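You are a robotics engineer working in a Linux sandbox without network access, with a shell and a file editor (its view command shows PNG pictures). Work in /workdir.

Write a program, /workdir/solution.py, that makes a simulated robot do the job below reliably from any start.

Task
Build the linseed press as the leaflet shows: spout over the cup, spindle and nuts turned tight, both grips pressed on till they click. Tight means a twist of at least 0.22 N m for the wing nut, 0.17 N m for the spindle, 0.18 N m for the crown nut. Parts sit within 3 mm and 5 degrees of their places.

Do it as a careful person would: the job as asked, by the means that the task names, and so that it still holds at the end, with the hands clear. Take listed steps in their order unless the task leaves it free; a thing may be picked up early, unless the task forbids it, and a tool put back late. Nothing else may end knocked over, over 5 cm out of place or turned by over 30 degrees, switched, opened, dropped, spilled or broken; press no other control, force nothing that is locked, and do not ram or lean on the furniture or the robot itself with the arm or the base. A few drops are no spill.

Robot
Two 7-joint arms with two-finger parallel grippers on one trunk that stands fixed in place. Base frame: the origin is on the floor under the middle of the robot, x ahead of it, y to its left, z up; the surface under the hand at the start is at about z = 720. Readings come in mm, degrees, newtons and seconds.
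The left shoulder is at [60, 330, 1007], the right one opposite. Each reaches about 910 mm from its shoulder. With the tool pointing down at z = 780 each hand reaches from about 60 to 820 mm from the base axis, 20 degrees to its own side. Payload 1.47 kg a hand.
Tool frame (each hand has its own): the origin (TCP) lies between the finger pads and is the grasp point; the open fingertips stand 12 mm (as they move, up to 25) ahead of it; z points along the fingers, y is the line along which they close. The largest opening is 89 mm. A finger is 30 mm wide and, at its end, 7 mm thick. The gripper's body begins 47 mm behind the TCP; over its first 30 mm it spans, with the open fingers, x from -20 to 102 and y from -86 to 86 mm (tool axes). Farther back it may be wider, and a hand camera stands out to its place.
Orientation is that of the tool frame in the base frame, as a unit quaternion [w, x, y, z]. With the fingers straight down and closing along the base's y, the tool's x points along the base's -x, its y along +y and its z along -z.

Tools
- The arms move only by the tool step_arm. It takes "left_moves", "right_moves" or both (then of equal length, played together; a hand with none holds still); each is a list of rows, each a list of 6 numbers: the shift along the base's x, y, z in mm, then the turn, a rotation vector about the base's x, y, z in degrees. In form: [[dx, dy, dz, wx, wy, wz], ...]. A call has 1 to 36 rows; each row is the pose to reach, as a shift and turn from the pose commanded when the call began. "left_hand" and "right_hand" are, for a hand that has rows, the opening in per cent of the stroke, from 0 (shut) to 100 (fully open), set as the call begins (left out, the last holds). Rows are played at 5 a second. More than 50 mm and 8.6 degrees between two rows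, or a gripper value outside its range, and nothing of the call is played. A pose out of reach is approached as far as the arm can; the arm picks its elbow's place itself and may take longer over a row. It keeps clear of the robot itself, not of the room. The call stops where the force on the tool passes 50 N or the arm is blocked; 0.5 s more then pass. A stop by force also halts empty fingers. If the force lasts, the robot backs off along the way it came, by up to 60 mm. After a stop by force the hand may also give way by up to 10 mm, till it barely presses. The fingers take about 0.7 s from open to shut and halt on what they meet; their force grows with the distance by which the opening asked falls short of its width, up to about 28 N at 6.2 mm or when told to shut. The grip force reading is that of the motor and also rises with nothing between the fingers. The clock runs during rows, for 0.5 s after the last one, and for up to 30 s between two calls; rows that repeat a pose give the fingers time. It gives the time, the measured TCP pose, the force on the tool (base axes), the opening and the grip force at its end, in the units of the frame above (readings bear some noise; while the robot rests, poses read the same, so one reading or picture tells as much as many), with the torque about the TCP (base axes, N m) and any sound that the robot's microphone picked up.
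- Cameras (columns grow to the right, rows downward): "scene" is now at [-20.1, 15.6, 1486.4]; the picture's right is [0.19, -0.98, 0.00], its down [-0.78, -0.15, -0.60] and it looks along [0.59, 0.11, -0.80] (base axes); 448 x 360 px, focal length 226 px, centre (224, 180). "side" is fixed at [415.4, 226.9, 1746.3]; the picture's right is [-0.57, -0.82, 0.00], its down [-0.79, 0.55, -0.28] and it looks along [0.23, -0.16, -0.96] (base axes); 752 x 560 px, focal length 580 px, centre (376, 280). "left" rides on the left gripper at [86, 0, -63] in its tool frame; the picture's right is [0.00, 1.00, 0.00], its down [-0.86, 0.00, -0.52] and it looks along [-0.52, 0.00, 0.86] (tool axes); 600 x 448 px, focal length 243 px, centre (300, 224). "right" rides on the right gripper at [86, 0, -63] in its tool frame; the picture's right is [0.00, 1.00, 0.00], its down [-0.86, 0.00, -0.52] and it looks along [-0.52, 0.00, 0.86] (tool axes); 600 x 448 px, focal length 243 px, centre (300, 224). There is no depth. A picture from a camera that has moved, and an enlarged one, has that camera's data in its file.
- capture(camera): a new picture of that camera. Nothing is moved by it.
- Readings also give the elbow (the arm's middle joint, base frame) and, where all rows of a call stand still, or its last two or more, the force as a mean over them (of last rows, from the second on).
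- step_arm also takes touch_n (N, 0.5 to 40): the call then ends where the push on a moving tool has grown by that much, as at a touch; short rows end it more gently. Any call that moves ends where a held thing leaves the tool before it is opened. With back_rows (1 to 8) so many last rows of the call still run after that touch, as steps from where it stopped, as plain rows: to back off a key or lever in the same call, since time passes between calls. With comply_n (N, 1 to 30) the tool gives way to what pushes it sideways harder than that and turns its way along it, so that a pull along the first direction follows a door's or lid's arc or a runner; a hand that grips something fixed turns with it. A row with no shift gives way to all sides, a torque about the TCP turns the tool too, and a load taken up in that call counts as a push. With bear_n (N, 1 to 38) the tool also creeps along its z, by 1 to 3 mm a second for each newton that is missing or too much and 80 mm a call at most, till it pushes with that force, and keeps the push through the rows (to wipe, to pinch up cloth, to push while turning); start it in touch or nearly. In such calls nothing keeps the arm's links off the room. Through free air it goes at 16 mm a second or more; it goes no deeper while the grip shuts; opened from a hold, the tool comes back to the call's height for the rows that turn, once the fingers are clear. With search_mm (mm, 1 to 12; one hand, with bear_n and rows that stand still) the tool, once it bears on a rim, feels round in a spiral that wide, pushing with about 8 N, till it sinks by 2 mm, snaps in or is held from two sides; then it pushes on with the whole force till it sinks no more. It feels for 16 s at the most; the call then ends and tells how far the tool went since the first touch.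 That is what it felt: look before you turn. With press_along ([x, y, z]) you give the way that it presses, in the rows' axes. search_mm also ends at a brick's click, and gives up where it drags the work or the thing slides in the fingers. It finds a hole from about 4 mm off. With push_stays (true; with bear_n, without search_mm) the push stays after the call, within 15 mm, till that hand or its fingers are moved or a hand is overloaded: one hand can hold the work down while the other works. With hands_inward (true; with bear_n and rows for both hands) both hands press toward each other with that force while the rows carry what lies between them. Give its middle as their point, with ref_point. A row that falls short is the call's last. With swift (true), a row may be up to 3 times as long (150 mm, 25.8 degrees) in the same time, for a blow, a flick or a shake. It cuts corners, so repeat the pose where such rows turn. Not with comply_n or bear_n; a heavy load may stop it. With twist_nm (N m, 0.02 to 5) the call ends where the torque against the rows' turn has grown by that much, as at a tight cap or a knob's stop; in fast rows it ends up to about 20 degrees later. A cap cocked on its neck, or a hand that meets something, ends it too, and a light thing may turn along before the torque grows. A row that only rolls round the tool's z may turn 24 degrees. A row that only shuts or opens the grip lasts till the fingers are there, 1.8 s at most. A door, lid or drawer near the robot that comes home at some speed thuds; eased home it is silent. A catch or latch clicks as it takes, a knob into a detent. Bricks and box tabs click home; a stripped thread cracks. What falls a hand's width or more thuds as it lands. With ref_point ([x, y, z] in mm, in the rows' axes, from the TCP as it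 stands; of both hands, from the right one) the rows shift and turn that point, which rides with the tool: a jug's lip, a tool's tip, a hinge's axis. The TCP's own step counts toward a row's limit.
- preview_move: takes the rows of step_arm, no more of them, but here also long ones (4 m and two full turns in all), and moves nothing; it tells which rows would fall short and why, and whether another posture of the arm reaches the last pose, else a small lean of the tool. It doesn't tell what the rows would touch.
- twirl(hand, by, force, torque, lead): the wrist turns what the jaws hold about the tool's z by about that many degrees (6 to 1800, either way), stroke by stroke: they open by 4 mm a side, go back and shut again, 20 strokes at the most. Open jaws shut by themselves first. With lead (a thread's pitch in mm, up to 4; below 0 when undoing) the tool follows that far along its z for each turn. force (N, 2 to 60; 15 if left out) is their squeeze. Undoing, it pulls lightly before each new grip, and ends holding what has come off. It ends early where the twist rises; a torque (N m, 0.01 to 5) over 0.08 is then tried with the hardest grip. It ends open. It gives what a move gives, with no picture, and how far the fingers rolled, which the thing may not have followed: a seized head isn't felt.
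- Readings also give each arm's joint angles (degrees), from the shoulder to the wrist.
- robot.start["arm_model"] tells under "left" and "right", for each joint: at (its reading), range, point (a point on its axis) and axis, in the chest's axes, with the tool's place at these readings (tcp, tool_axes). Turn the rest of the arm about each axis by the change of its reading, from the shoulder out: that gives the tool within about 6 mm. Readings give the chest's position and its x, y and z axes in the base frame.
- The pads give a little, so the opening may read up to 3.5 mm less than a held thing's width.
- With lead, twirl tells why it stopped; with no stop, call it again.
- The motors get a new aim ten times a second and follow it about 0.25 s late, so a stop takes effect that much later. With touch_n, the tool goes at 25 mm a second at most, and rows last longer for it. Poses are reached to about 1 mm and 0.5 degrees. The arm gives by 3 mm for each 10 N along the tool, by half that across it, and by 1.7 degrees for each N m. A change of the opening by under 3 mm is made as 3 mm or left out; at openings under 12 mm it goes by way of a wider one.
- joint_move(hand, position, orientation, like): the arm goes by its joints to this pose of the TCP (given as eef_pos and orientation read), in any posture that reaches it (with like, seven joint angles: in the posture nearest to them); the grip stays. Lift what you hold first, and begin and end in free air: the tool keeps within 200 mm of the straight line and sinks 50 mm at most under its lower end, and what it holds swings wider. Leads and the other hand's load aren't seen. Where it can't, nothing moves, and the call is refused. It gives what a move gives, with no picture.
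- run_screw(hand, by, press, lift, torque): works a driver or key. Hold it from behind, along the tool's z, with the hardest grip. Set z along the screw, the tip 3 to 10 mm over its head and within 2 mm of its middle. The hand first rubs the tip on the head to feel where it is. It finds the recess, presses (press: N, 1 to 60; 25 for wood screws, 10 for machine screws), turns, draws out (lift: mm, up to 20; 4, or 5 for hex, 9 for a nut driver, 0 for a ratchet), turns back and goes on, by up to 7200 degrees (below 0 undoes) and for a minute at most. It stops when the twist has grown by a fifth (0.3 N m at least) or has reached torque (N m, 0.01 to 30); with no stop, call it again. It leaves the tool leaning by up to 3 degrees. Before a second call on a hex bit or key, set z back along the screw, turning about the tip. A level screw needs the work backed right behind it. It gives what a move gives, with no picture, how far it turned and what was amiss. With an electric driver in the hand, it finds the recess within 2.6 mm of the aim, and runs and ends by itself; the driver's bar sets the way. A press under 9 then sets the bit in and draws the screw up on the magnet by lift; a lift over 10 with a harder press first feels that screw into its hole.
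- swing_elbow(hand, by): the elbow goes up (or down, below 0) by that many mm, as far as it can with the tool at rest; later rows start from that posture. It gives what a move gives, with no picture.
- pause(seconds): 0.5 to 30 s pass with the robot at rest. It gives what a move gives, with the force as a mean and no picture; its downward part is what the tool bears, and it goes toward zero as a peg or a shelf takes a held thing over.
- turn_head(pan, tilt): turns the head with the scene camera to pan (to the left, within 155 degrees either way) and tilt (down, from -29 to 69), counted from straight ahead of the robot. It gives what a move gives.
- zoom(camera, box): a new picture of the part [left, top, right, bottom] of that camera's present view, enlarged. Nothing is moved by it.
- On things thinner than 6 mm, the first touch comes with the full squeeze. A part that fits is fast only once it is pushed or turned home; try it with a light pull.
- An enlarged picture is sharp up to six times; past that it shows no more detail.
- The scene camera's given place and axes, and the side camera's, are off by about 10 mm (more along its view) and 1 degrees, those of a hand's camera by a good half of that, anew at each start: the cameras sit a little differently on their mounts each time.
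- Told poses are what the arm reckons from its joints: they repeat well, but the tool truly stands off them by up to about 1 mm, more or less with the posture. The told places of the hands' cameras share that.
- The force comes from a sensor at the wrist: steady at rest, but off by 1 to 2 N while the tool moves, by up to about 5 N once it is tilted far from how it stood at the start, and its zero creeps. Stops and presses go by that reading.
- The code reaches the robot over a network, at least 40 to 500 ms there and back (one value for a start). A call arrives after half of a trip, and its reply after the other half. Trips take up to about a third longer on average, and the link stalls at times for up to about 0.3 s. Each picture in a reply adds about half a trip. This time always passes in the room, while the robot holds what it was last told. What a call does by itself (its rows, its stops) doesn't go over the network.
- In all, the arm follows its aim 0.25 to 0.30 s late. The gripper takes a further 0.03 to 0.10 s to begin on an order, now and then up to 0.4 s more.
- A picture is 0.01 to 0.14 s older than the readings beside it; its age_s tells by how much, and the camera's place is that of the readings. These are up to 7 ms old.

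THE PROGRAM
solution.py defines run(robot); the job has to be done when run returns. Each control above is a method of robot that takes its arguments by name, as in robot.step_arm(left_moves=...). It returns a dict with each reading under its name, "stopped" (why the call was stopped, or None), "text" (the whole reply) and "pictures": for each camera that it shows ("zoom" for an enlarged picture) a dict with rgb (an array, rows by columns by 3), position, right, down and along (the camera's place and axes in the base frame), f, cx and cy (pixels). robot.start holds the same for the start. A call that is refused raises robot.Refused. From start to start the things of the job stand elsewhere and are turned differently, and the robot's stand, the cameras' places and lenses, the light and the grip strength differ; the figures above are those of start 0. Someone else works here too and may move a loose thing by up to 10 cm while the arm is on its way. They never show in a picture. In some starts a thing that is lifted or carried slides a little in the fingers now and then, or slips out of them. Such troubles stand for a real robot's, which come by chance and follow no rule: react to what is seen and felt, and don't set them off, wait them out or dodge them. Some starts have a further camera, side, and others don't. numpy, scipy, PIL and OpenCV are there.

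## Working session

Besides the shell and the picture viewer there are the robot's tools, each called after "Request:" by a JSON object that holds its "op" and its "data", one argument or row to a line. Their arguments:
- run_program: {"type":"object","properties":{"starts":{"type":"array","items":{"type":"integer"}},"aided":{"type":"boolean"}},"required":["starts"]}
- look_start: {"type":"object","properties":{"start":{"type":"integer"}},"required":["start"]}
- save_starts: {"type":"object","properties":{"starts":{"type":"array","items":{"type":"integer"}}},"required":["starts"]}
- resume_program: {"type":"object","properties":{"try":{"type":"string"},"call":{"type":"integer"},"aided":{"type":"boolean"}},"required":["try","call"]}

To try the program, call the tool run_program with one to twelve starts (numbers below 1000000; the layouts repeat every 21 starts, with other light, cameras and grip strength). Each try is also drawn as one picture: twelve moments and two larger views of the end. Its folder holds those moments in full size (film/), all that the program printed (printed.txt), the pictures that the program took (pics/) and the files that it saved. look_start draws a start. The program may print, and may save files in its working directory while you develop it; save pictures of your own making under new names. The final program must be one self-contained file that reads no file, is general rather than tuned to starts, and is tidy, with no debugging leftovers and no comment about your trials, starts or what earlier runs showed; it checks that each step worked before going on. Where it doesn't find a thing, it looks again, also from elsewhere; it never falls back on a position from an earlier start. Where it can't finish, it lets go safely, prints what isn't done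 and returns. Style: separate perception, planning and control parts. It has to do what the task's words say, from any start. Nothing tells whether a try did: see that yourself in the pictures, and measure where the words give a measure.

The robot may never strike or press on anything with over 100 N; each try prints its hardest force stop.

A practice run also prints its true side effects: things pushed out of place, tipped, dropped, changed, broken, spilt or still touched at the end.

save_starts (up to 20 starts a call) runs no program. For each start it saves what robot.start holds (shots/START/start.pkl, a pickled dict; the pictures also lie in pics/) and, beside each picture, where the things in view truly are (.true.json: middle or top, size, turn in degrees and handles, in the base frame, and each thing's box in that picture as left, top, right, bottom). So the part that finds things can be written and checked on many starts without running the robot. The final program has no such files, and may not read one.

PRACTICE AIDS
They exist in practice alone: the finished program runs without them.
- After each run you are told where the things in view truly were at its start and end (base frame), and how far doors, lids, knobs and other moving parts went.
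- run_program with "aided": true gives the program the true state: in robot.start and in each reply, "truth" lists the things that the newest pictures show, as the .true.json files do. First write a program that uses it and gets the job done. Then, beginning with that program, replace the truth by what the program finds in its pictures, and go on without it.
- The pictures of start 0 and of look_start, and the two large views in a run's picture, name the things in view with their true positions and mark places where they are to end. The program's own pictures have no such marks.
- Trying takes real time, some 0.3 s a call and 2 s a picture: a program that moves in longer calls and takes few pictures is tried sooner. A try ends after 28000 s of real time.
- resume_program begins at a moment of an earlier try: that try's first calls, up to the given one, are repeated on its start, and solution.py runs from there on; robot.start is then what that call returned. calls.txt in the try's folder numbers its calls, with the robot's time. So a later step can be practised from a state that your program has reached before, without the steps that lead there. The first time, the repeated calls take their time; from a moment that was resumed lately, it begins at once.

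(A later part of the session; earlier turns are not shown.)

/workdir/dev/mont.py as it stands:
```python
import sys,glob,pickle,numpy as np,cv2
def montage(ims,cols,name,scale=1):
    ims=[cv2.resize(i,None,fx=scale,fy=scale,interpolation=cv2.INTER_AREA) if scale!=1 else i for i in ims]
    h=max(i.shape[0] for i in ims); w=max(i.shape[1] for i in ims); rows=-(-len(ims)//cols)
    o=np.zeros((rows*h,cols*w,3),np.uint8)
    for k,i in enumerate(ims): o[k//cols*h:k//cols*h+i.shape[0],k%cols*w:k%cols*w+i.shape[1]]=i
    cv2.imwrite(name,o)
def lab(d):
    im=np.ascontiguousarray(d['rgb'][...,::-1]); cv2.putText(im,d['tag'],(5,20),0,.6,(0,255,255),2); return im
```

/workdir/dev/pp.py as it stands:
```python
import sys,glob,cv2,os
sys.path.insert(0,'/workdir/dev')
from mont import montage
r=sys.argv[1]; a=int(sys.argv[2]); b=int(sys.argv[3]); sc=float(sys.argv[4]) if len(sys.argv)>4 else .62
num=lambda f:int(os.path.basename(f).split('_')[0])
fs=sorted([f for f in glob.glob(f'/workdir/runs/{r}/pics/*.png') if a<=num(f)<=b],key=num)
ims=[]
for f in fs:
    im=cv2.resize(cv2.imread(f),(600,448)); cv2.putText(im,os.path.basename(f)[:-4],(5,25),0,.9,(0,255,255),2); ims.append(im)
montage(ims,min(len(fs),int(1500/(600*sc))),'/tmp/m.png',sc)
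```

```bash
cd /workdir && cat src/l_fitter.py && cat src/j_steps.py
```

```text
# =============================================================================
# Control: fitting a part to the press
# =============================================================================

FIRMEST_PUSH = 45.0  # N


class Fitter:
    """Puts parts in, screws or presses them home, and checks that they sit."""

    def __init__(self, hands):
        self.hands, self.scene = hands, hands.scene
        self.presses = collections.Counter()

    def read_turn(self, step):
        """Finds how the guide of this step stands turned, along with all that is fitted onto it."""
        carrier, shape = step.carrier(self.scene), step.turned
        views = self.hands.two_views(apply(carrier.pose, shape.middle), shape.radius + 8, carrier)
        poses = [carrier.pose @ turn(z=angle) for angle in range(0, 180, 4)]
        fits = [refine_in_all(views, shape, rough.pose, (1, 1, 1, 0, 0, 5))
                for view in views for rough in sweep(view, shape, poses, 2.5, keep=4)]
        if not fits:
            raise Trouble(f"the {carrier.kind.name} is not clearly seen")
        angle = wrap(yaw(max(fits, key=lambda fit: fit.score).pose) - yaw(carrier.pose), 180)
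        for thing in self.scene.built[step.on:]:
            thing.rest_at(turned_about(thing.pose, carrier.pose[:3, 3], angle * Z))

    def line_up(self, step):
        """Looks at the held part and its guide. Gives the pose that the part is to have."""
        hands, scene, load = self.hands, self.scene, self.hands.load
        hands.look_in_hand()
        length, angle = distance(load.in_hand, inverse(load.grasp.pose))
        if length > 5 or angle > 8:
            raise Trouble(f"the {step.kind.name} has slid in the fingers")
        guide = step.guide_pose(scene)
        view = hands.arm.eye.close_up(apply(guide, step.guide.surface[::20]), 5,
                                      scene.blockers(step.carrier(scene)) + [load.blocker])
        turning = {BASE.shape: 1.5, RODS: 0.6, BAR.shape: 1.5}.get(step.guide, 0)
        fit = follow(view, step.guide, guide, 5, (1.5, 1.5, 0.4, 0, 0, turning))
        if fit.sure and step.guide is BASE.shape:
            scene.move_base(fit.pose)
        if fit.sure:
            return fit.pose @ step.seat
        if fit.points > 60 and fit.score < 0.45 and not load.tries:
            hands.find_press()
            raise Trouble(f"the place for the {step.kind.name} is not clearly seen")
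        return guide @ step.seat

    def lower(self, step, seat):
        """Lowers the held part into its seat, feeling for the way in. Tells whether it has got there."""
        hands, arm, load = self.hands, self.hands.arm, self.hands.load
        goal = load.tool_for(seat, step.period)
        floor = step.short if step.drops else -4

        def left():
            return load.pose[2, 3] - seat[2, 3] - step.short

        def sink_to(level, stride):
            stopped = arm.move(shift(z=level) @ goal, stride, touch_n=4)
            hands.watch(None)
            return stopped

        hands.watch(arm.move(shift(z=step.entry + 5) @ goal, 5, settle=2))
        stopped = sink_to(max(step.entry - 8, floor), 1.5)
        if not stopped and step.entry - 8 > step.short + 12:
            stopped = sink_to(step.short + 6, 5)
        if not stopped and step.entry - 8 > floor:
            stopped = sink_to(floor, 1.5)
        before = np.inf
        while stopped and 2.5 < left() < before - 20:
            before = left()
            arm.play(np.zeros((2, 6)), bear_n=6 if step.kind.soft else 8, search_mm=3, press_along=[0, 0, -1])
            hands.watch(None)
        most = np.clip(step.entry - step.short - 1.2, 3, 5)
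        if not -6 < left() < most:
            hands.look_in_hand()
        return -6 < left() < most

    def inward(self, pose, most):
        """The level way from a pose towards the middle of the base, cut to a length."""
        way = (self.scene.base.pose - pose)[:3, 3] * (1, 1, 0)
        return way * min(1, most / max(norm(way), 0.1))

    def centre(self, hanging):
        """Eases the held part off its seat, till the force is as it was hanging, and centres the cage on the base.

        Circles that close in on the middle take up the play between the parts under it.
        """
        hands, arm, load = self.hands, self.hands.arm, self.hands.load
        highest = arm.pose[2, 3] + 2.2
        for _ in range(12):
            arm.rise(0.8, settle=1)
            if arm.force[2] < hanging + 1.5 or arm.pose[2, 3] > highest:
                break
        hands.look_in_hand(least=0.66)
        way, rows = self.inward(load.pose, 5), np.zeros((34, 6))
        for k, row in enumerate(rows, 1):
            row[:3] = way * min(k / 6, 1) + 2 * np.clip(min(k / 6, (32 - k) / 18), 0, 1) * heading(30 * k)
        arm.play(rows, touch_n=7)
        hands.watch(None)
        if norm(self.inward(load.pose, 3)) > 0.7:
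            arm.move(moved(arm.aim, self.inward(load.pose, 3)), 0.5, settle=1, touch_n=4)

    def insert(self, step):
        """Brings the load onto its guide. A part with a thread stays in the fingers if they can turn it so."""
        hands, scene, arm, load = self.hands, self.scene, self.hands.arm, self.hands.load
        hover, before = shift(z=step.entry + HOVER) @ load.target, scene.base.pose
        hands.carry_over(hover)
        if not scene.look_at_press(arm.eye, [load.blocker]):
            hands.find_press()
            raise Trouble("the base has moved")
        hands.watch(arm.move(scene.base.pose @ inverse(before) @ hover @ inverse(load.in_hand), 25, settle=2))
        seat = self.line_up(step)
        if step.kind is PUCK:
            seat = moved(seat, self.inward(seat, 0.7))
        clicks, hanging = hands.link.clicks, arm.force[2]
        there = self.lower(step, seat)
        clicked = step.snaps and hands.link.clicks > clicks
        if not (clicked or there):
            raise Trouble(f"the {step.kind.name} does not go into its place")
        in_cage = step.kind in (RING, PISTON) and not step.drops
        if in_cage:
            self.centre(hanging)
        if in_cage or step.snaps:
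            seat = frame(load.pose[:3, 3], seat)
        thing, held = load.thing, load.grasp.pose
        level = step.seat_pose(scene)[2, 3] + (0 if step.drops or clicked else step.short)
        thing.rest_at(frame((*seat[:2, 3], level), turn(z=yaw(load.pose if step.thread else seat))))
        on_axis = lean(held) > 176 and norm(held[:2, 3]) < 1.5
        if step.thread and on_axis and load.grasp.width == step.kind.holds[0].width:
            hands.load = None
        else:
            hands.let_go(40)
        scene.built.append(thing)
        return clicked or not (step.thread or step.snaps)

    def reach_for(self, thing, poses, opening, costs=0.0):
        """Brings the fingers, so far open, over a part of the press and looks. Gives the best of the tool poses."""
        hands, scene, top = self.hands, self.scene, thing.kind.shape.high[2] * Z
        costs = {side: costs + 2 * (arm is not hands.arm) for side, arm in hands.arms.items()}
        found = best_reach(poses, costs, opening, scene.terrain(thing), hands.chains, ((0, 0, 35),))
        if not found:
            raise Trouble(f"no hand can get over the {thing.kind.name}")
        arm, goal = hands.use(found[0]), poses[found[1]]
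        hands.travel(arm, shift(z=35) @ goal, (opening,))
        view = arm.eye.close_up(thing.points[::20], 10, scene.blockers(thing))
        fit = follow(view, thing.kind.shape, thing.pose, 6, (2, 2, 1.5, 1.5, 1.5, 5 * bool(thing.kind.period)))
        return moved(goal, apply(fit.pose, top) - apply(thing.pose, top)) if fit.sure else goal

    def new_grip(self, thread, centre):
        """Opens the fingers, turns them back round the part, and shuts them upright with the TCP at centre."""
        hands, arm = self.hands, self.hands.arm
        arm.open_to(thread.opening)
        hands.watch(arm.roll(-thread.stroke if thread.stroke == 180 else arm.roll_left - thread.stroke))
        arm.aim = arm.pose
        hands.watch(arm.move(frame(centre, rotation(swing(arm.aim[:3, 2], -Z)) @ arm.aim[:3, :3]), settle=1))
        arm.open_to(0)

    def tighten(self, thread):
        """Turns on in small steps while the twist rises. Tells the twist that two readings bore out."""
        arm, twists = self.hands.arm, [0.0]
        while len(twists) < 22 and min(twists[-2:]) < thread.aim and (len(twists) < 8 or max(twists) > 0.14):
            self.hands.watch(arm.roll(3))
            twists.append(arm.twist)
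        return sorted(twists)[-2]

    def screw(self, step):
        """Turns the part down its thread, stroke by stroke, until it is tight."""
        hands, thing, thread, hold = self.hands, self.scene.built[STEPS.index(step)], step.thread, step.kind.holds[0]
        if not -4.5 < hands.arm.width - hold.width < 2:
            foot = apply(thing.pose, (hold.span[0] + 1.5) * Z)
            poses = fingertips_at(foot, hold.width, yaw(thing.pose) + np.array(hold.turns))
            goal = self.reach_for(thing, poses, thread.opening)
            hands.arm.move(goal, 5, settle=1, touch_n=5)
            hands.arm.open_to(0)
        arm, travel = hands.arm, thing.pose[2, 3] - step.seat_pose(self.scene)[2, 3]
        top, turned, twist = arm.pose[2, 3], 0.0, 0.0
        while twist < 1.25 * thread.enough and turned * thread.pitch < 360 * (travel + 4):
            if not -4.5 < arm.width - hold.width < 6:
                raise Trouble(f"the {step.kind.name} is not properly between the fingers")
            stroke, before = max(arm.roll_left, 10), arm.roll_left
            sink = np.clip(arm.aim[2, 3] - top + travel, 0, thread.pitch * stroke / 360)
            stopped = arm.roll(stroke, stride=14, twist_nm=0.2, **(dict(sink=sink) if turned else dict(bear_n=3)))
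            turned += max(before - arm.roll_left, 20)
            centre = np.append(arm.pose[:2, 3], top - min(turned * thread.pitch / 360, travel))
            if stopped and arm.roll_left < 70:
                self.new_grip(thread, centre)
            if stopped:
                twist = max(twist, self.tighten(thread))
            if twist < 1.25 * thread.enough and arm.roll_left < 110:
                self.new_grip(thread, centre)
        if twist < 1.1 * thread.enough:
            raise Trouble(f"the {step.kind.name} does not come tight")
        print(f"The {step.kind.name} is tight at {twist:.2f} N m.")
        thing.rest_at(frame(step.seat_pose(self.scene)[:3, 3], turn(z=yaw(arm.pose))))
        arm.open_to(thread.opening)
        arm.rise(40)
        arm.open_to(thread.opening + 10)

    def retighten(self):
        """Fitting a grip can push the bar back, which loosens the spindle. The crown nut then turns it tight again."""
        scene, crown, grip = self.scene, STEPS[-3], STEPS[-1]
        self.read_turn(grip)
        if wrap(yaw(grip.carrier(scene).pose) - yaw(crown.carrier(scene).pose), 180) > 2:
            self.screw(crown)
            self.read_turn(grip)

    def press(self, step):
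        """Presses the part down its pin with the shut fingertips until it clicks."""
        hands, thing = self.hands, self.scene.built[-1]
        leans, angles = (0, 15, -15, 30), range(0, 360, 30)
        poses = fingertips_at(apply(thing.pose, thing.kind.shape.high[2] * Z), 0, angles, leans)
        goal = self.reach_for(thing, poses, 0, 0.2 * np.abs(np.repeat(leans, len(angles))))
        arm, clicks = hands.arm, hands.link.clicks
        hands.watch(arm.move(shift(z=8) @ goal, 10))
        unloaded = arm.force
        arm.move(shift(z=-8) @ goal, 1.5, touch_n=4)
        while hands.link.clicks == clicks and arm.pose[2, 3] > goal[2, 3] - 9:
            push = arm.force - unloaded
            if push[2] > FIRMEST_PUSH or arm.move(moved(arm.aim, (*0.4 * push[:2], -2.5)), settle=1):
                break
        arm.move(shift(z=35) @ goal, 10)
        arm.open_to(50)
        self.presses[step] += 1
        if hands.link.clicks == clicks and self.presses[step] < 3:
            raise Trouble(f"the {step.kind.name} has not clicked")
        if hands.link.clicks == clicks:
            print(f"No click was heard from a {step.kind.name}.")
        thing.rest_at(step.seat_pose(self.scene))

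    def check(self, step):
        """Makes sure that the part sits in its place, with a look from the hand and more looks if need be."""
        hands, scene, thing, kind = self.hands, self.scene, self.scene.built[-1], step.kind
        view = hands.arm.eye.close_up(thing.points[::20], 10, scene.blockers(thing))
        turns = range(-30, 31, 10) if step.thread and kind.period else (0,)
        fit = follow(view, kind.shape, thing.pose, 5, (2, 2, 2, 1.5, 1.5, 4 * bool(kind.period)), turns)
        if kind is PAN and fit.sure:
            fit = with_spout([view], fit)
        height = step.height_of(fit.pose, scene)
        if fit.sure and height is not None and abs(height - 1.5) < 4:
            return
        if step.snaps:
            self.read_turn(step)
        guesses = [thing.pose, fit.pose, shift(z=step.short or 4) @ thing.pose]
        seen = hands.examine(kind, thing.pose[:3, 3], guesses, subject=thing)
        height = seen and step.height_of(seen.pose, scene)
        if not ((fit.score > 0.35 and not seen) or (height is not None and abs(height - 1.5) < 4)):
            raise Trouble(f"the {kind.name} does not sit in its place")


# =============================================================================
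# Planning: the leaflet
# =============================================================================

HOVER = 20.0  # mm between a part and its guide while the hand looks at both
ROD = Shape(Lathe([(0, 120), (3.9, 120, 0), (3.9, 180), (3, ROD_TOP), (0, ROD_TOP)]))
RODS = Shape(*[solid for x in (-ROD_X, ROD_X) for solid in ROD.placed(shift(x))])
DRIVE = Shape(Lathe([(0, 78), (2.9, 78), (2.9, 91.5), (0, 91.5)], drawn=False), SPINDLE_WITH_DRIVE.solids[1])

# travel: from where the thread first bears to the seat. enough: the twist that the task asks for.
# aim: the twist to go for. stroke and opening: how the fingers get round the part for a new grip.
Thread = collections.namedtuple("Thread", "pitch travel enough aim stroke opening")
WING_NUT_THREAD = Thread(1.25, 7.8, 0.22, 0.42, 180, 50)
SPINDLE_THREAD = Thread(1.75, 10, 0.17, 0.33, 280, 40)
CROWN_THREAD = Thread(1.0, 6.3, 0.18, 0.33, 280, 40)


class Step:
    """One part to fit.

    guide is the shape that leads it in; that stands at place in the frame of the part of step `on`,
    or of the base. seat is the part's pose in the guide's frame; the two first meet `entry` over it.
    The hand brings the part down to `short` over its seat; from there it drops, or is screwed or pressed.
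    turned is a shape that shows how the guide has been left turned by the work before.
    """

    def __init__(self, kind, guide, seat, entry, on=None, place=np.eye(4), short=0.0,
                 thread=None, snaps=False, turned=None):
        self.kind, self.guide, self.seat, self.entry, self.on, self.place = kind, guide, seat, entry, on, place
        self.short, self.thread, self.snaps, self.turned = thread.travel if thread else short, thread, snaps, turned
        self.drops = bool(short) and not snaps
        self.period = 0 if thread else kind.period

    def carrier(self, scene):
        return scene.base if self.on is None else scene.built[self.on]

    def guide_pose(self, scene):
        return self.carrier(scene).pose @ self.place

    def seat_pose(self, scene):
        return self.guide_pose(scene) @ self.seat

    def site(self, scene):
        return Site(alike(self.period, self.seat_pose(scene)), self.entry + HOVER - self.short, RELEASE_GAPS,
                    steepest=61.0, short=self.short)

    def height_of(self, pose, scene):
        """How far over its seat a part with this pose is on its guide, or None if it is not on it."""
        seat, middle = self.seat_pose(scene), self.kind.shape.middle
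        offset = apply(pose, middle) - apply(frame(seat[:3, 3], pose if self.kind.period else seat), middle)
        tilt = min(lean(pose), 180 - lean(pose)) if self.kind.two_ended else lean(pose)
        cocked = tilt > (7 if self.thread or self.kind.soft else 4.5)
        askew = self.period and abs(wrap(yaw(pose) - yaw(seat), self.period)) > 5
        return None if norm(offset[:2]) > 7 or cocked or askew else offset[2]


ROD_PLACES = [shift(x) for x in (-ROD_X, ROD_X)]
STEPS = [
    Step(CUP, BASE.shape, shift(0, SEAT_Y, 13.7), 5),
    Step(PAN, BASE.shape, shift(z=51.7), 6, short=2),
    Step(PLATE, PAN.shape, shift(z=3), 14, on=1, short=3),
    Step(RING, PLATE.shape, shift(), 14, on=2, short=4.5),
    Step(PUCK, RING.shape, shift(z=12), 10, on=3),
    Step(RING, RING.shape, shift(z=17.9), 18, on=3),
    Step(RING, RING.shape, shift(z=17.9), 4, on=5),
    Step(PISTON, RING.shape, shift(z=0.2), 22, on=6),
    *[Step(PILLAR, ROD, shift(z=13.7), ROD_TOP - 13.7, place=place) for place in ROD_PLACES],
    Step(CROSSHEAD, RODS, shift(z=138.7), ROD_TOP - 138.7),
    *[Step(WASHER, ROD, shift(z=156.3), ROD_TOP - 156.3, place=place) for place in ROD_PLACES],
    *[Step(WING_NUT, ROD, shift(z=162.6), ROD_TOP - 162.6, place=place, thread=WING_NUT_THREAD)
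      for place in ROD_PLACES],
    Step(SPINDLE, CROSSHEAD.shape, shift(z=-10.5), 34, on=10, thread=SPINDLE_THREAD),
    Step(BAR, SPINDLE_WITH_DRIVE, shift(z=67.2), 24.3, on=15, turned=DRIVE),
    Step(CROWN, SPINDLE_WITH_DRIVE, shift(z=79.1), 12.4, on=15, thread=CROWN_THREAD),
    *[Step(GRIP, BAR.shape, shift(x, 0, 11), PIN_TOP - 11, on=16, short=2.5, snaps=True, turned=BAR.shape)
      for x in (-PIN_X, PIN_X)],
]


def hemmed_in(scene, chains, kinds):
    """The loose parts of these kinds that no hand could take in their turn, with the press grown in the way."""
    later, found = copy.copy(scene), []
    later.built, later.loose = list(scene.built), [thing for thing in scene.loose if thing.kind is RACK]
    for step in STEPS[len(scene.built):]:
        last_of_its_kind = all(other.kind is not step.kind for other in STEPS[len(later.built) + 1:])
        for thing in scene.loose if last_of_its_kind and step.kind in kinds else ():
            if thing.kind is step.kind and norm((thing.middle - scene.base.middle)[:2]) < 240:
                terrain = later.terrain()
                sites = picking_site(thing, terrain), staging_site(thing, terrain)
                if not plan_transfer(thing.kind, *sites, terrain, chains, 45):
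                    found.append(thing)
        later.built.append(Thing(step.kind, step.seat_pose(later)))
        if step.kind is BAR:
            later.lost = [Thing(BAR, later.built[-1].pose @ turn(z=angle)) for angle in (45, 90, 135)]
    return found


def base_haul(scene, chains):
    """Where no hand could turn a nut on the far rod: a haul that draws the base a little nearer by the other one."""
    near, far = sorted((apply(scene.base.pose @ place, (0, 0, 0)) for place in ROD_PLACES),
                       key=lambda rod: min(norm((rod - chain.shoulder)[:2]) for chain in chains.values()))
    side = min(chains, key=lambda side: norm((far - chains[side].shoulder)[:2]))
    inward, lengths = -heading(bearing(far - chains[side].shoulder)), np.arange(0, 60, 2)
    uprights = np.vstack([fingertips_at(far + length * inward + (ROD_TOP + HOVER) * Z, 20, (bearing(inward),))
                          for length in lengths])
    within = np.isfinite(chains[side].solve(uprights)[1])
    if within[0]:
        return None
    way = min(lengths[np.argmax(within) or -1] + 14, 49) * inward
    points = scene.base.points
    beside_rod = points[np.linalg.norm((points - near)[:, :2], axis=1) > 6]
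    terrain = Terrain(scene.unknown, [beside_rod, *(thing.points for thing in scene.loose)])
    poses = fingertips_at(near + (ROD_TOP - 60) * Z, 8, bearing(inward) + np.array([90, -90]))
    found = best_reach(poses, 0, 30, terrain, {side: chains[side]}, ((0, 0, 70), way))
    return found and Haul(side, poses[found[1]], 30, way)
```

```bash
cd /workdir && cat /tmp/t23.py; ls runs | tail -20; cat src/h_arms.py
```

```text
exec(open('/tmp/t22.py').read().split("if __name__")[0])
run='052_start429'
sc,ch,dd=ck('046_start219',562)
sc.loose=[t for t in sc.loose if t.kind is not SPINDLE]
views=[V(674),V(677)]
spot=views[0].on_level((290,230),730); print(spot)
fit=identify(views,SPINDLE,np.append(spot[:2],720)); print(fit.score,fit.pose.round(2), lean(fit.pose))
th=Thing(SPINDLE,fit.pose,fit.score,views)
pickle.dump(fit.pose,open('/tmp/sp.pkl','wb'))
ims=[]
for mode in ('none','old','new'):
    s2=copy.deepcopy(sc); s2.base,s2.built=sc.base,sc.built; s2.loose=list(sc.loose)
    th.studies=views if mode=='new' else ()
    if mode=='none': s2.loose.append(th)
    else: s2.add(th)
    ims.append(tmap(s2,th.middle,120,3))
    terrain=s2.terrain(th)
    for nm,site in (('seat',STEPS[15].site(s2)),('stage',staging_site(th,terrain))):
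        p=plan_transfer(SPINDLE,picking_site(th,terrain),site,terrain,ch)
        print(mode,nm,p and (p.side,round(p.cost,1),p.grasp.width,p.grasp.pose[:3,3].round(),round(180-lean(p.source@p.grasp.pose)),p.pick_opening))
    for f in (drag,rake):
        h=f(th,s2.terrain,ch); print(mode,f.__name__,h and (h.side,h.pose[:3,3].round(),h.opening,h.way.round()))
cv2.imwrite('/tmp/m.png',np.hstack(ims))
049_start325
049_start326
049_start327
049_start330
049_start333
049_start334
050_start326
051_start326
052_start420
052_start421
052_start422
052_start423
052_start424
052_start425
052_start426
052_start427
052_start428
052_start429
052_start430
052_start431


# =============================================================================
# Control: the arms
# =============================================================================

class Trouble(Exception):
    """A step did not go as planned; the job looks again and tries anew."""


class OutOfSight(Trouble):
    """No camera can be brought to see a spot."""


class Slip(Trouble):
    """A part has left the fingers."""


class Link:
    """The robot, with the newest readings that it sent and the number of clicks that it has heard."""

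    def __init__(self, robot):
        self.robot, self.readings, self.clicks = robot, robot.start, 0

    def call(self, control, **arguments):
        try:
            self.readings = getattr(self.robot, control)(**arguments)
        except self.robot.Refused as refusal:
            raise Trouble(f"{control} was refused: {refusal}") from refusal
        self.clicks += bool(re.search("heard:.*(click|snap)", self.readings["text"]))
        return self.readings


class Arm:
    """One arm with its hand and camera."""

    def __init__(self, link, side):
        self.link, self.side = link, side
        self.chain = Chain(link.robot.start, side)
        self.eye = Eye(link.robot, self)
        self.aim = self.pose

    def reading(self, name):
        return np.array(self.link.readings[f"{self.side}_{name}"], float)

    @property
    def pose(self):
        return frame(self.reading("eef_pos"), Rotation.from_quat(np.roll(self.reading("orientation"), -1)).as_matrix())

    @property
    def width(self):
        return float(self.reading("gripper_width"))

    @property
    def force(self):
        return self.reading("contact_force")

    @property
    def twist(self):
        """The torque that holds the tool back from turning clockwise, seen from above."""
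        return float(self.reading("moment")[2])

    @contextlib.contextmanager
    def trying(self, pose):
        """Makes later plans shun a pose if the way to it ends in trouble."""
        try:
            yield
        except Trouble as trouble:
            if not isinstance(trouble, Slip):
                self.chain.shunned.append(pose)
            raise

    def act(self, control, aim=None, **arguments):
        """Makes a call that moves this arm towards aim. Tells why it was stopped, or None."""
        reply = self.link.call(control, **arguments)
        fell_short = aim is not None and "out of reach" in reply["text"]
        self.aim = self.pose if reply["stopped"] or fell_short or aim is None else aim
        if fell_short and max(distance(self.pose, aim)) > 4:
            return reply["stopped"] or "the arm does not reach that far"
        return reply["stopped"]

    def play(self, rows, opening=None, **options):
        """Plays rows of shifts and turns."""
        rows = np.round(rows, 3)
        options[f"{self.side}_moves"] = rows.tolist()
        if opening is not None:
            options[f"{self.side}_hand"] = float(np.clip(100 * opening / STROKE, 0, 100))
        aim = frame(self.aim[:3, 3] + rows[-1, :3], rotation(rows[-1, 3:]) @ self.aim[:3, :3])
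        return self.act("step_arm", None if "bear_n" in options else aim, **options)

    def move(self, goal, stride=35.0, settle=0, **options):
        """Goes straight to a pose, by at most stride in each row, and rests there for `settle` rows."""
        while True:
            way = np.append(goal[:3, 3] - self.aim[:3, 3], rotation_vector(goal @ inverse(self.aim)))
            count = int(max(norm(way[:3]) / stride, norm(way[3:]) / 7.5)) + 1
            shares = np.minimum(np.arange(1, count + settle + 1) / count, 1)
            stopped = self.play(np.outer(shares, way)[:36], **options)
            if stopped or count <= 36:
                return stopped

    def rise(self, height, stride=25.0, **options):
        return self.move(moved(self.aim, height * Z), stride, **options)

    @property
    def roll_left(self):
        """How far the wrist can still turn clockwise, seen from above, with some to spare."""
        return 140 - self.chain.roll_sense * float(self.reading("joint angles")[6])

    def roll(self, angle, sink=0.0, stride=18.0, **options):
        """Turns clockwise, seen from above, about the tool's own axis."""
        count, way = int(abs(angle) / stride) + 1, [0, 0, -sink, *(angle * self.aim[:3, 2])]
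        return self.play(np.outer(np.arange(1, count + 1) / count, way), **options)

    def open_to(self, opening):
        return self.play(np.zeros((1, 6)), opening)

    def shut_on(self, width):
        """Shuts the fingers. Tells whether they have met something of that width."""
        self.open_to(0)
        return -4.5 < self.width - width < 2

    def shut_slowly(self):
        """Shuts the fingers in small steps, as long as they press on nothing. Tells whether they got shut."""
        for opening in [*np.arange(self.width - 10, 12, -10), 0]:
            self.open_to(opening)
            if self.width > opening + 6 or norm(self.force) > 14:
                break
        return norm(self.force) <= 14

    def pinch(self, width):
        """Takes something soft of that width with a few newtons, closing in small steps. Tells whether it is felt."""
        for squeeze in (1.9, 2.9, 3.9):
            for gap in (6.2, 3.1, 0):
                self.play(np.zeros((3, 6)), width - squeeze + gap)
            if self.reading("gripper_force") > 0.9:
                return self.width - width < 2
        return False

    def swing(self, goal, angles, splits=2):
        """Goes by the joints, in two halves where the whole way is refused."""
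        quaternion = np.roll(Rotation.from_matrix(goal[:3, :3]).as_quat(), 1)
        try:
            return self.act("joint_move", goal, hand=self.side, position=goal[:3, 3].tolist(),
                            orientation=quaternion.tolist(), like=angles.tolist())
        except Trouble:
            if not splits:
                raise
        half = (self.reading("joint angles") + angles) / 2
        return (self.swing(self.chain.forward(half[None])[0][0], half, splits - 1)
                or self.swing(goal, angles, splits - 1))

    def swing_to(self, goal):
        return self.swing(goal, self.chain.solve([goal])[0][0])
```

View /tmp/m.png

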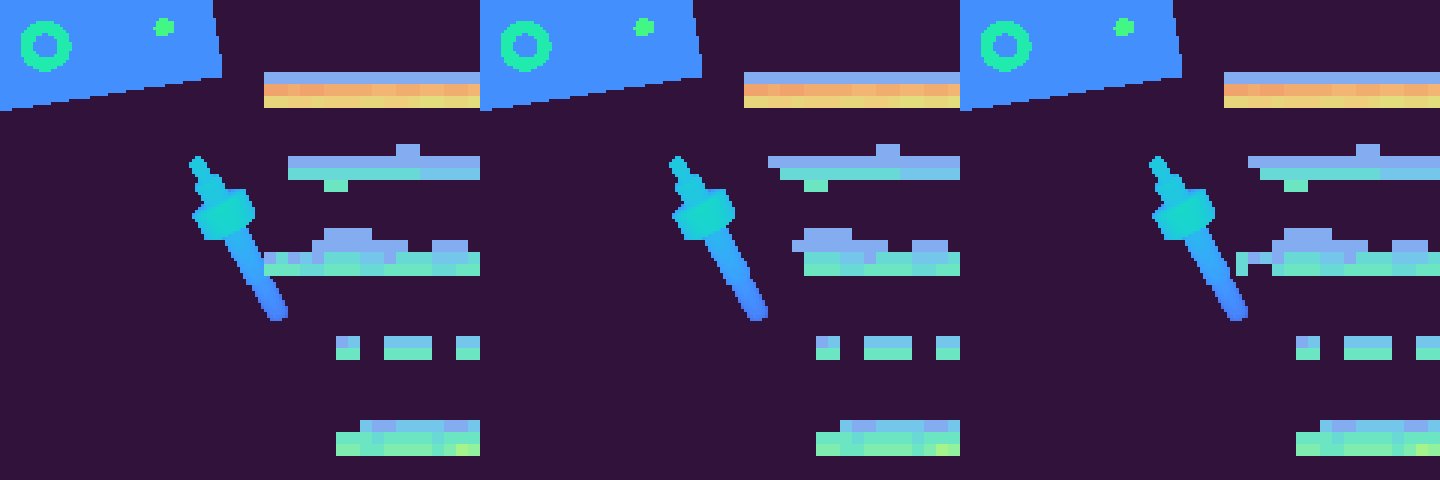

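```bash
cd /workdir && cat runs/052_start429/printed.txt | tail -20; grep -n "step_arm\|joint_move" runs/052_start429/calls.txt | sed -n '1,3p'; awk -F'[ :]' '$1>=670 && $1<=730' runs/052_start429/calls.txt | cut -c1-220 | head -70; ls runs/052_start429/pics | tail -70 | head -40 | tr '\n' ' '
```

```text
Trying again: the puck slipped out of the fingers.
Trying again: the pillar slipped out of the fingers.
The wing nut is tight at 0.42 N m.
The wing nut is tight at 0.42 N m.
Trying again: the spindle slipped out of the fingers.
Trying again: the fingers met something beside the spindle.
Trying again: the fingers met something beside the spindle.
Trying again: the fingers met something beside the spindle.
Trying again: the fingers met something beside the spindle.
Trying again: the fingers met something beside the spindle.
Trying again: the fingers met something beside the spindle.
Trying again: the fingers met something beside the spindle.
Stopped because the fingers met something beside the spindle. Not fitted: spindle, bar, crown nut, grip, grip.
1:1 1.4 s step_arm
2:2 2.2 s step_arm
3:3 6.2 s joint_move
670 1038.9 s joint_move
671 1040.1 s step_arm
672 1040.2 s zoom
673 1044.4 s joint_move
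674 1046.0 s step_arm
675 1046.1 s zoom
676 1047.6 s step_arm
677 1049.6 s step_arm
678 1050.6 s step_arm
679 1052.0 s step_arm
680 1053.0 s step_arm
681 1054.5 s joint_move
682 1055.7 s step_arm
683 1056.8 s step_arm
684 1056.9 s zoom
685 1059.2 s joint_move
686 1060.3 s step_arm
687 1060.4 s zoom
688 1064.9 s joint_move
689 1066.6 s step_arm
690 1066.6 s zoom
691 1067.8 s step_arm
692 1070.2 s step_arm
693 1071.2 s step_arm
694 1072.6 s step_arm
695 1073.7 s step_arm
696 1075.2 s joint_move
697 1076.4 s step_arm
698 1077.6 s step_arm
699 1077.6 s zoom
700 1080.0 s joint_move
701 1081.2 s step_arm
702 1081.3 s zoom
703 1085.2 s step_arm
704 1087.0 s joint_move
705 1089.0 s step_arm
706 1089.0 s zoom
707 1090.7 s step_arm
708 1093.4 s step_arm
709 1094.4 s step_arm
710 1095.8 s step_arm
711 1096.9 s step_arm
712 1098.1 s joint_move
713 1099.3 s step_arm
714 1100.5 s step_arm
715 1100.5 s zoom
716 1102.8 s joint_move
717 1104.0 s step_arm
718 1104.0 s zoom
719 1109.1 s joint_move
720 1110.5 s step_arm
721 1110.6 s zoom
722 1112.0 s step_arm
723 1114.3 s step_arm
724 1115.3 s step_arm
725 1116.7 s step_arm
726 1118.9 s joint_move
727 1120.0 s step_arm
728 1121.2 s step_arm
729 1121.3 s zoom
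730 1123.5 s joint_move
558_zoom.json 558_zoom.png 560_zoom.json 560_zoom.png 561_zoom.json 561_zoom.png 645_zoom.json 645_zoom.png 650_zoom.json 650_zoom.png 661_zoom.json 661_zoom.png 664_zoom.json 664_zoom.png 668_zoom.json 668_zoom.png 669_zoom.json 669_zoom.png 670_zoom.json 670_zoom.png 671_zoom.json 671_zoom.png 674_zoom.json 674_zoom.png 677_zoom.json 677_zoom.png 681_zoom.json 681_zoom.png 690_zoom.json 690_zoom.png 693_zoom.json 693_zoom.png 697_zoom.json 697_zoom.png 707_zoom.json 707_zoom.png 710_zoom.json 710_zoom.png 713_zoom.json 713_zoom.png 
```

```bash
cd /workdir && python3 dev/pp.py 052_start429 674 730 0.6; ls runs/052_start429/ ; cat dev/hooks.py | head -80
```

```text
calls.txt
film
film.png
pics
printed.txt
solution.py


# ---------------- development hooks (not part of the final program) ----------------
import pickle, time, os, json, traceback, sys
np.set_printoptions(precision=2, suppress=True, linewidth=220)
_log = open("log.txt", "w", buffering=1)
CALLS = [0]
def LOG(*a):
    print(f"[{CALLS[0]}]", *a, file=_log)
class Spy:
    def __init__(s, robot, start=None):
        s._r = robot; s.start = start or robot.start; s.Refused = robot.Refused; s.truth = None; s.side = 'left'
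    def __getattr__(s, name):
        f = getattr(s._r, name)
        def g(**k):
            CALLS[0] += 1
            try: r = f(**k)
            except s.Refused as e:
                CALLS[0] -= 1; LOG(name, 'REFUSED', e); raise
            if r.get('truth'):
                s.truth = r['truth']
                if CALLS[0] < 47: TRUTH.update({(t['name'], tuple(np.round(t['centre']))): t for t in s.truth})
            if 't' in r and name not in ('zoom', 'capture'):
                h = k.get('hand') or ('left' if 'left_moves' in k else 'right' if 'right_moves' in k else s.side); s.side = h
                kk = {a: b for a, b in k.items() if not a.endswith('_moves') and a not in ('orientation', 'like', 'hand')}
                rows = k.get(h + '_moves')
                extra = [l for l in r['text'].split('\n') if not re.match(r'(t:|left_|right_|chest|head pan|truth|stopped|(left|right) joints allow)', l)]
                LOG(f"{r['t']:.1f}", name, h[0], f"{len(rows)}x{np.array(rows[-1])}" if rows else '', {a: (np.round(b, 1).tolist() if not isinstance(b, (str, bool)) else b) for a, b in kk.items()} or '',
                    '->', r[h + '_eef_pos'], 'F', r[h + '_contact_force'], *(('M', r[h + '_moment']) if norm(r[h + '_moment']) > .15 else ()), 'w', r[h + '_gripper_width'], *(('gf', r[h + '_gripper_force']) if h + '_hand' in k else ()),
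                    np.round(r[h + '_joint angles']).astype(int).tolist() if name == 'joint_move' or r['stopped'] else '', 'STOP ' + r['stopped'].replace('the commanded pose is now the measured one', '').replace('the force on the tool changed by as much as was asked', 'touch').replace('stopped ', '') if r['stopped'] else '', ' | '.join(extra)[:400])
            return r
        return g
def DRAW(view, items, label='', gamma=.7):
    im = np.ascontiguousarray((255 * (view.rgb[..., ::-1] / 255.) ** gamma).astype(np.uint8))
    for shape, pose in items:
        o = Outline(view, shape, pose)
        if not len(o): continue
        for p, s in zip(o.pixels, o.agreement()):
            cv2.circle(im, tuple(np.round(p * 8).astype(int)), 7, (0, 255, 0) if s > .5 else (0, 0, 255), -1, cv2.LINE_AA, 3)
    cv2.putText(im, f"{CALLS[0]} {label}", (5, 18), 0, .55, (0, 255, 255), 2)
    os.makedirs('dbg', exist_ok=True)
    cv2.imwrite(f"dbg/{CALLS[0]:04d}_{label.split(':')[0].replace(' ', '_')}.jpg", im, [cv2.IMWRITE_JPEG_QUALITY, 88])
KIND = {k.name: k for k in KINDS}
def dump_scene(sc):
    return dict(base=sc.base.pose if sc.base else None, built=[(t.kind.name, t.pose) for t in sc.built], loose=[(t.kind.name, t.pose, t.score) for t in sc.loose], unknown=sc.unknown, lost2=[(t.kind.name, t.pose, t.rested) for t in sc.lost])
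def load_scene(d):
    sc = Scene(); sc.base = Thing(BASE, d['base']); sc.built = [Thing(KIND[n], p) for n, p in d['built']]
    sc.loose = [Thing(KIND[n], p, s) for n, p, s in d['loose']]; sc.unknown = d['unknown']
    for n, p, r in d.get('lost2', []):
        t = Thing(KIND[n], r); sc.lost.append(t)
        if not np.allclose(p, r): t.pose = p
    return sc
def judge(truth):
    by = collections.defaultdict(list)
    for t in truth or []: by[t['name']].append(t)
    if not by['press base']: return 'no truth'
    b = by['press base'][0]; P = frame((*b['centre'][:2], 720), turn(z=b['yaw'])) @ shift(0, 25); back = inverse(P)
    out = []
    for name, ts in by.items():
        for t in sorted(ts, key=lambda t: t['centre'][2]):
            p = apply(back, t['centre'])
            if name == 'press base' or norm(p[:2]) > 120: continue
            LOG('TRUTH', name, p.round(1), t.get('foot_top_z'), 'yaw', round(wrap(t['yaw'] - b['yaw'])), 'tilt', t.get('tilt'))
            if name in ('drain plate', 'cage ring', 'linseed puck', 'press piston'): out.append(f'{norm(p[:2]):.1f}')
            if (t.get('tilt') or 0) > 2 and t['tilt'] < 178: out.append(f'TILT {name} {t["tilt"]}')
    return ' '.join(out)
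_score_in = Scene.score_in
def _si(self, views, thing):
    r = _score_in(self, views, thing)
    if sys._getframe(2).f_code.co_name == 'look_over' or sys._getframe(1).f_code.co_name == 'look_over': LOG('FINAL', thing.kind.name, r and round(r, 2))
    return r
Scene.score_in = _si

def pack(v):
    d = {k: x for k, x in v.__dict__.items() if k in ('camera', 'focal', 'centre')}
    d['png'] = cv2.imencode('.jpg', v.rgb[..., ::-1], [cv2.IMWRITE_JPEG_QUALITY, 98, cv2.IMWRITE_JPEG_SAMPLING_FACTOR, cv2.IMWRITE_JPEG_SAMPLING_FACTOR_444])[1]; d['tool'] = v.blockers[0][1]
    return d
def unpack(d):
    rgb = np.ascontiguousarray(cv2.imdecode(d['png'], 1)[..., ::-1])
    return View(dict(rgb=rgb, f=d['focal'], cx=d['centre'][0] + .5, cy=d['centre'][1] + .5), d['camera'], [(finger_shape(STROKE), d['tool'])])
```

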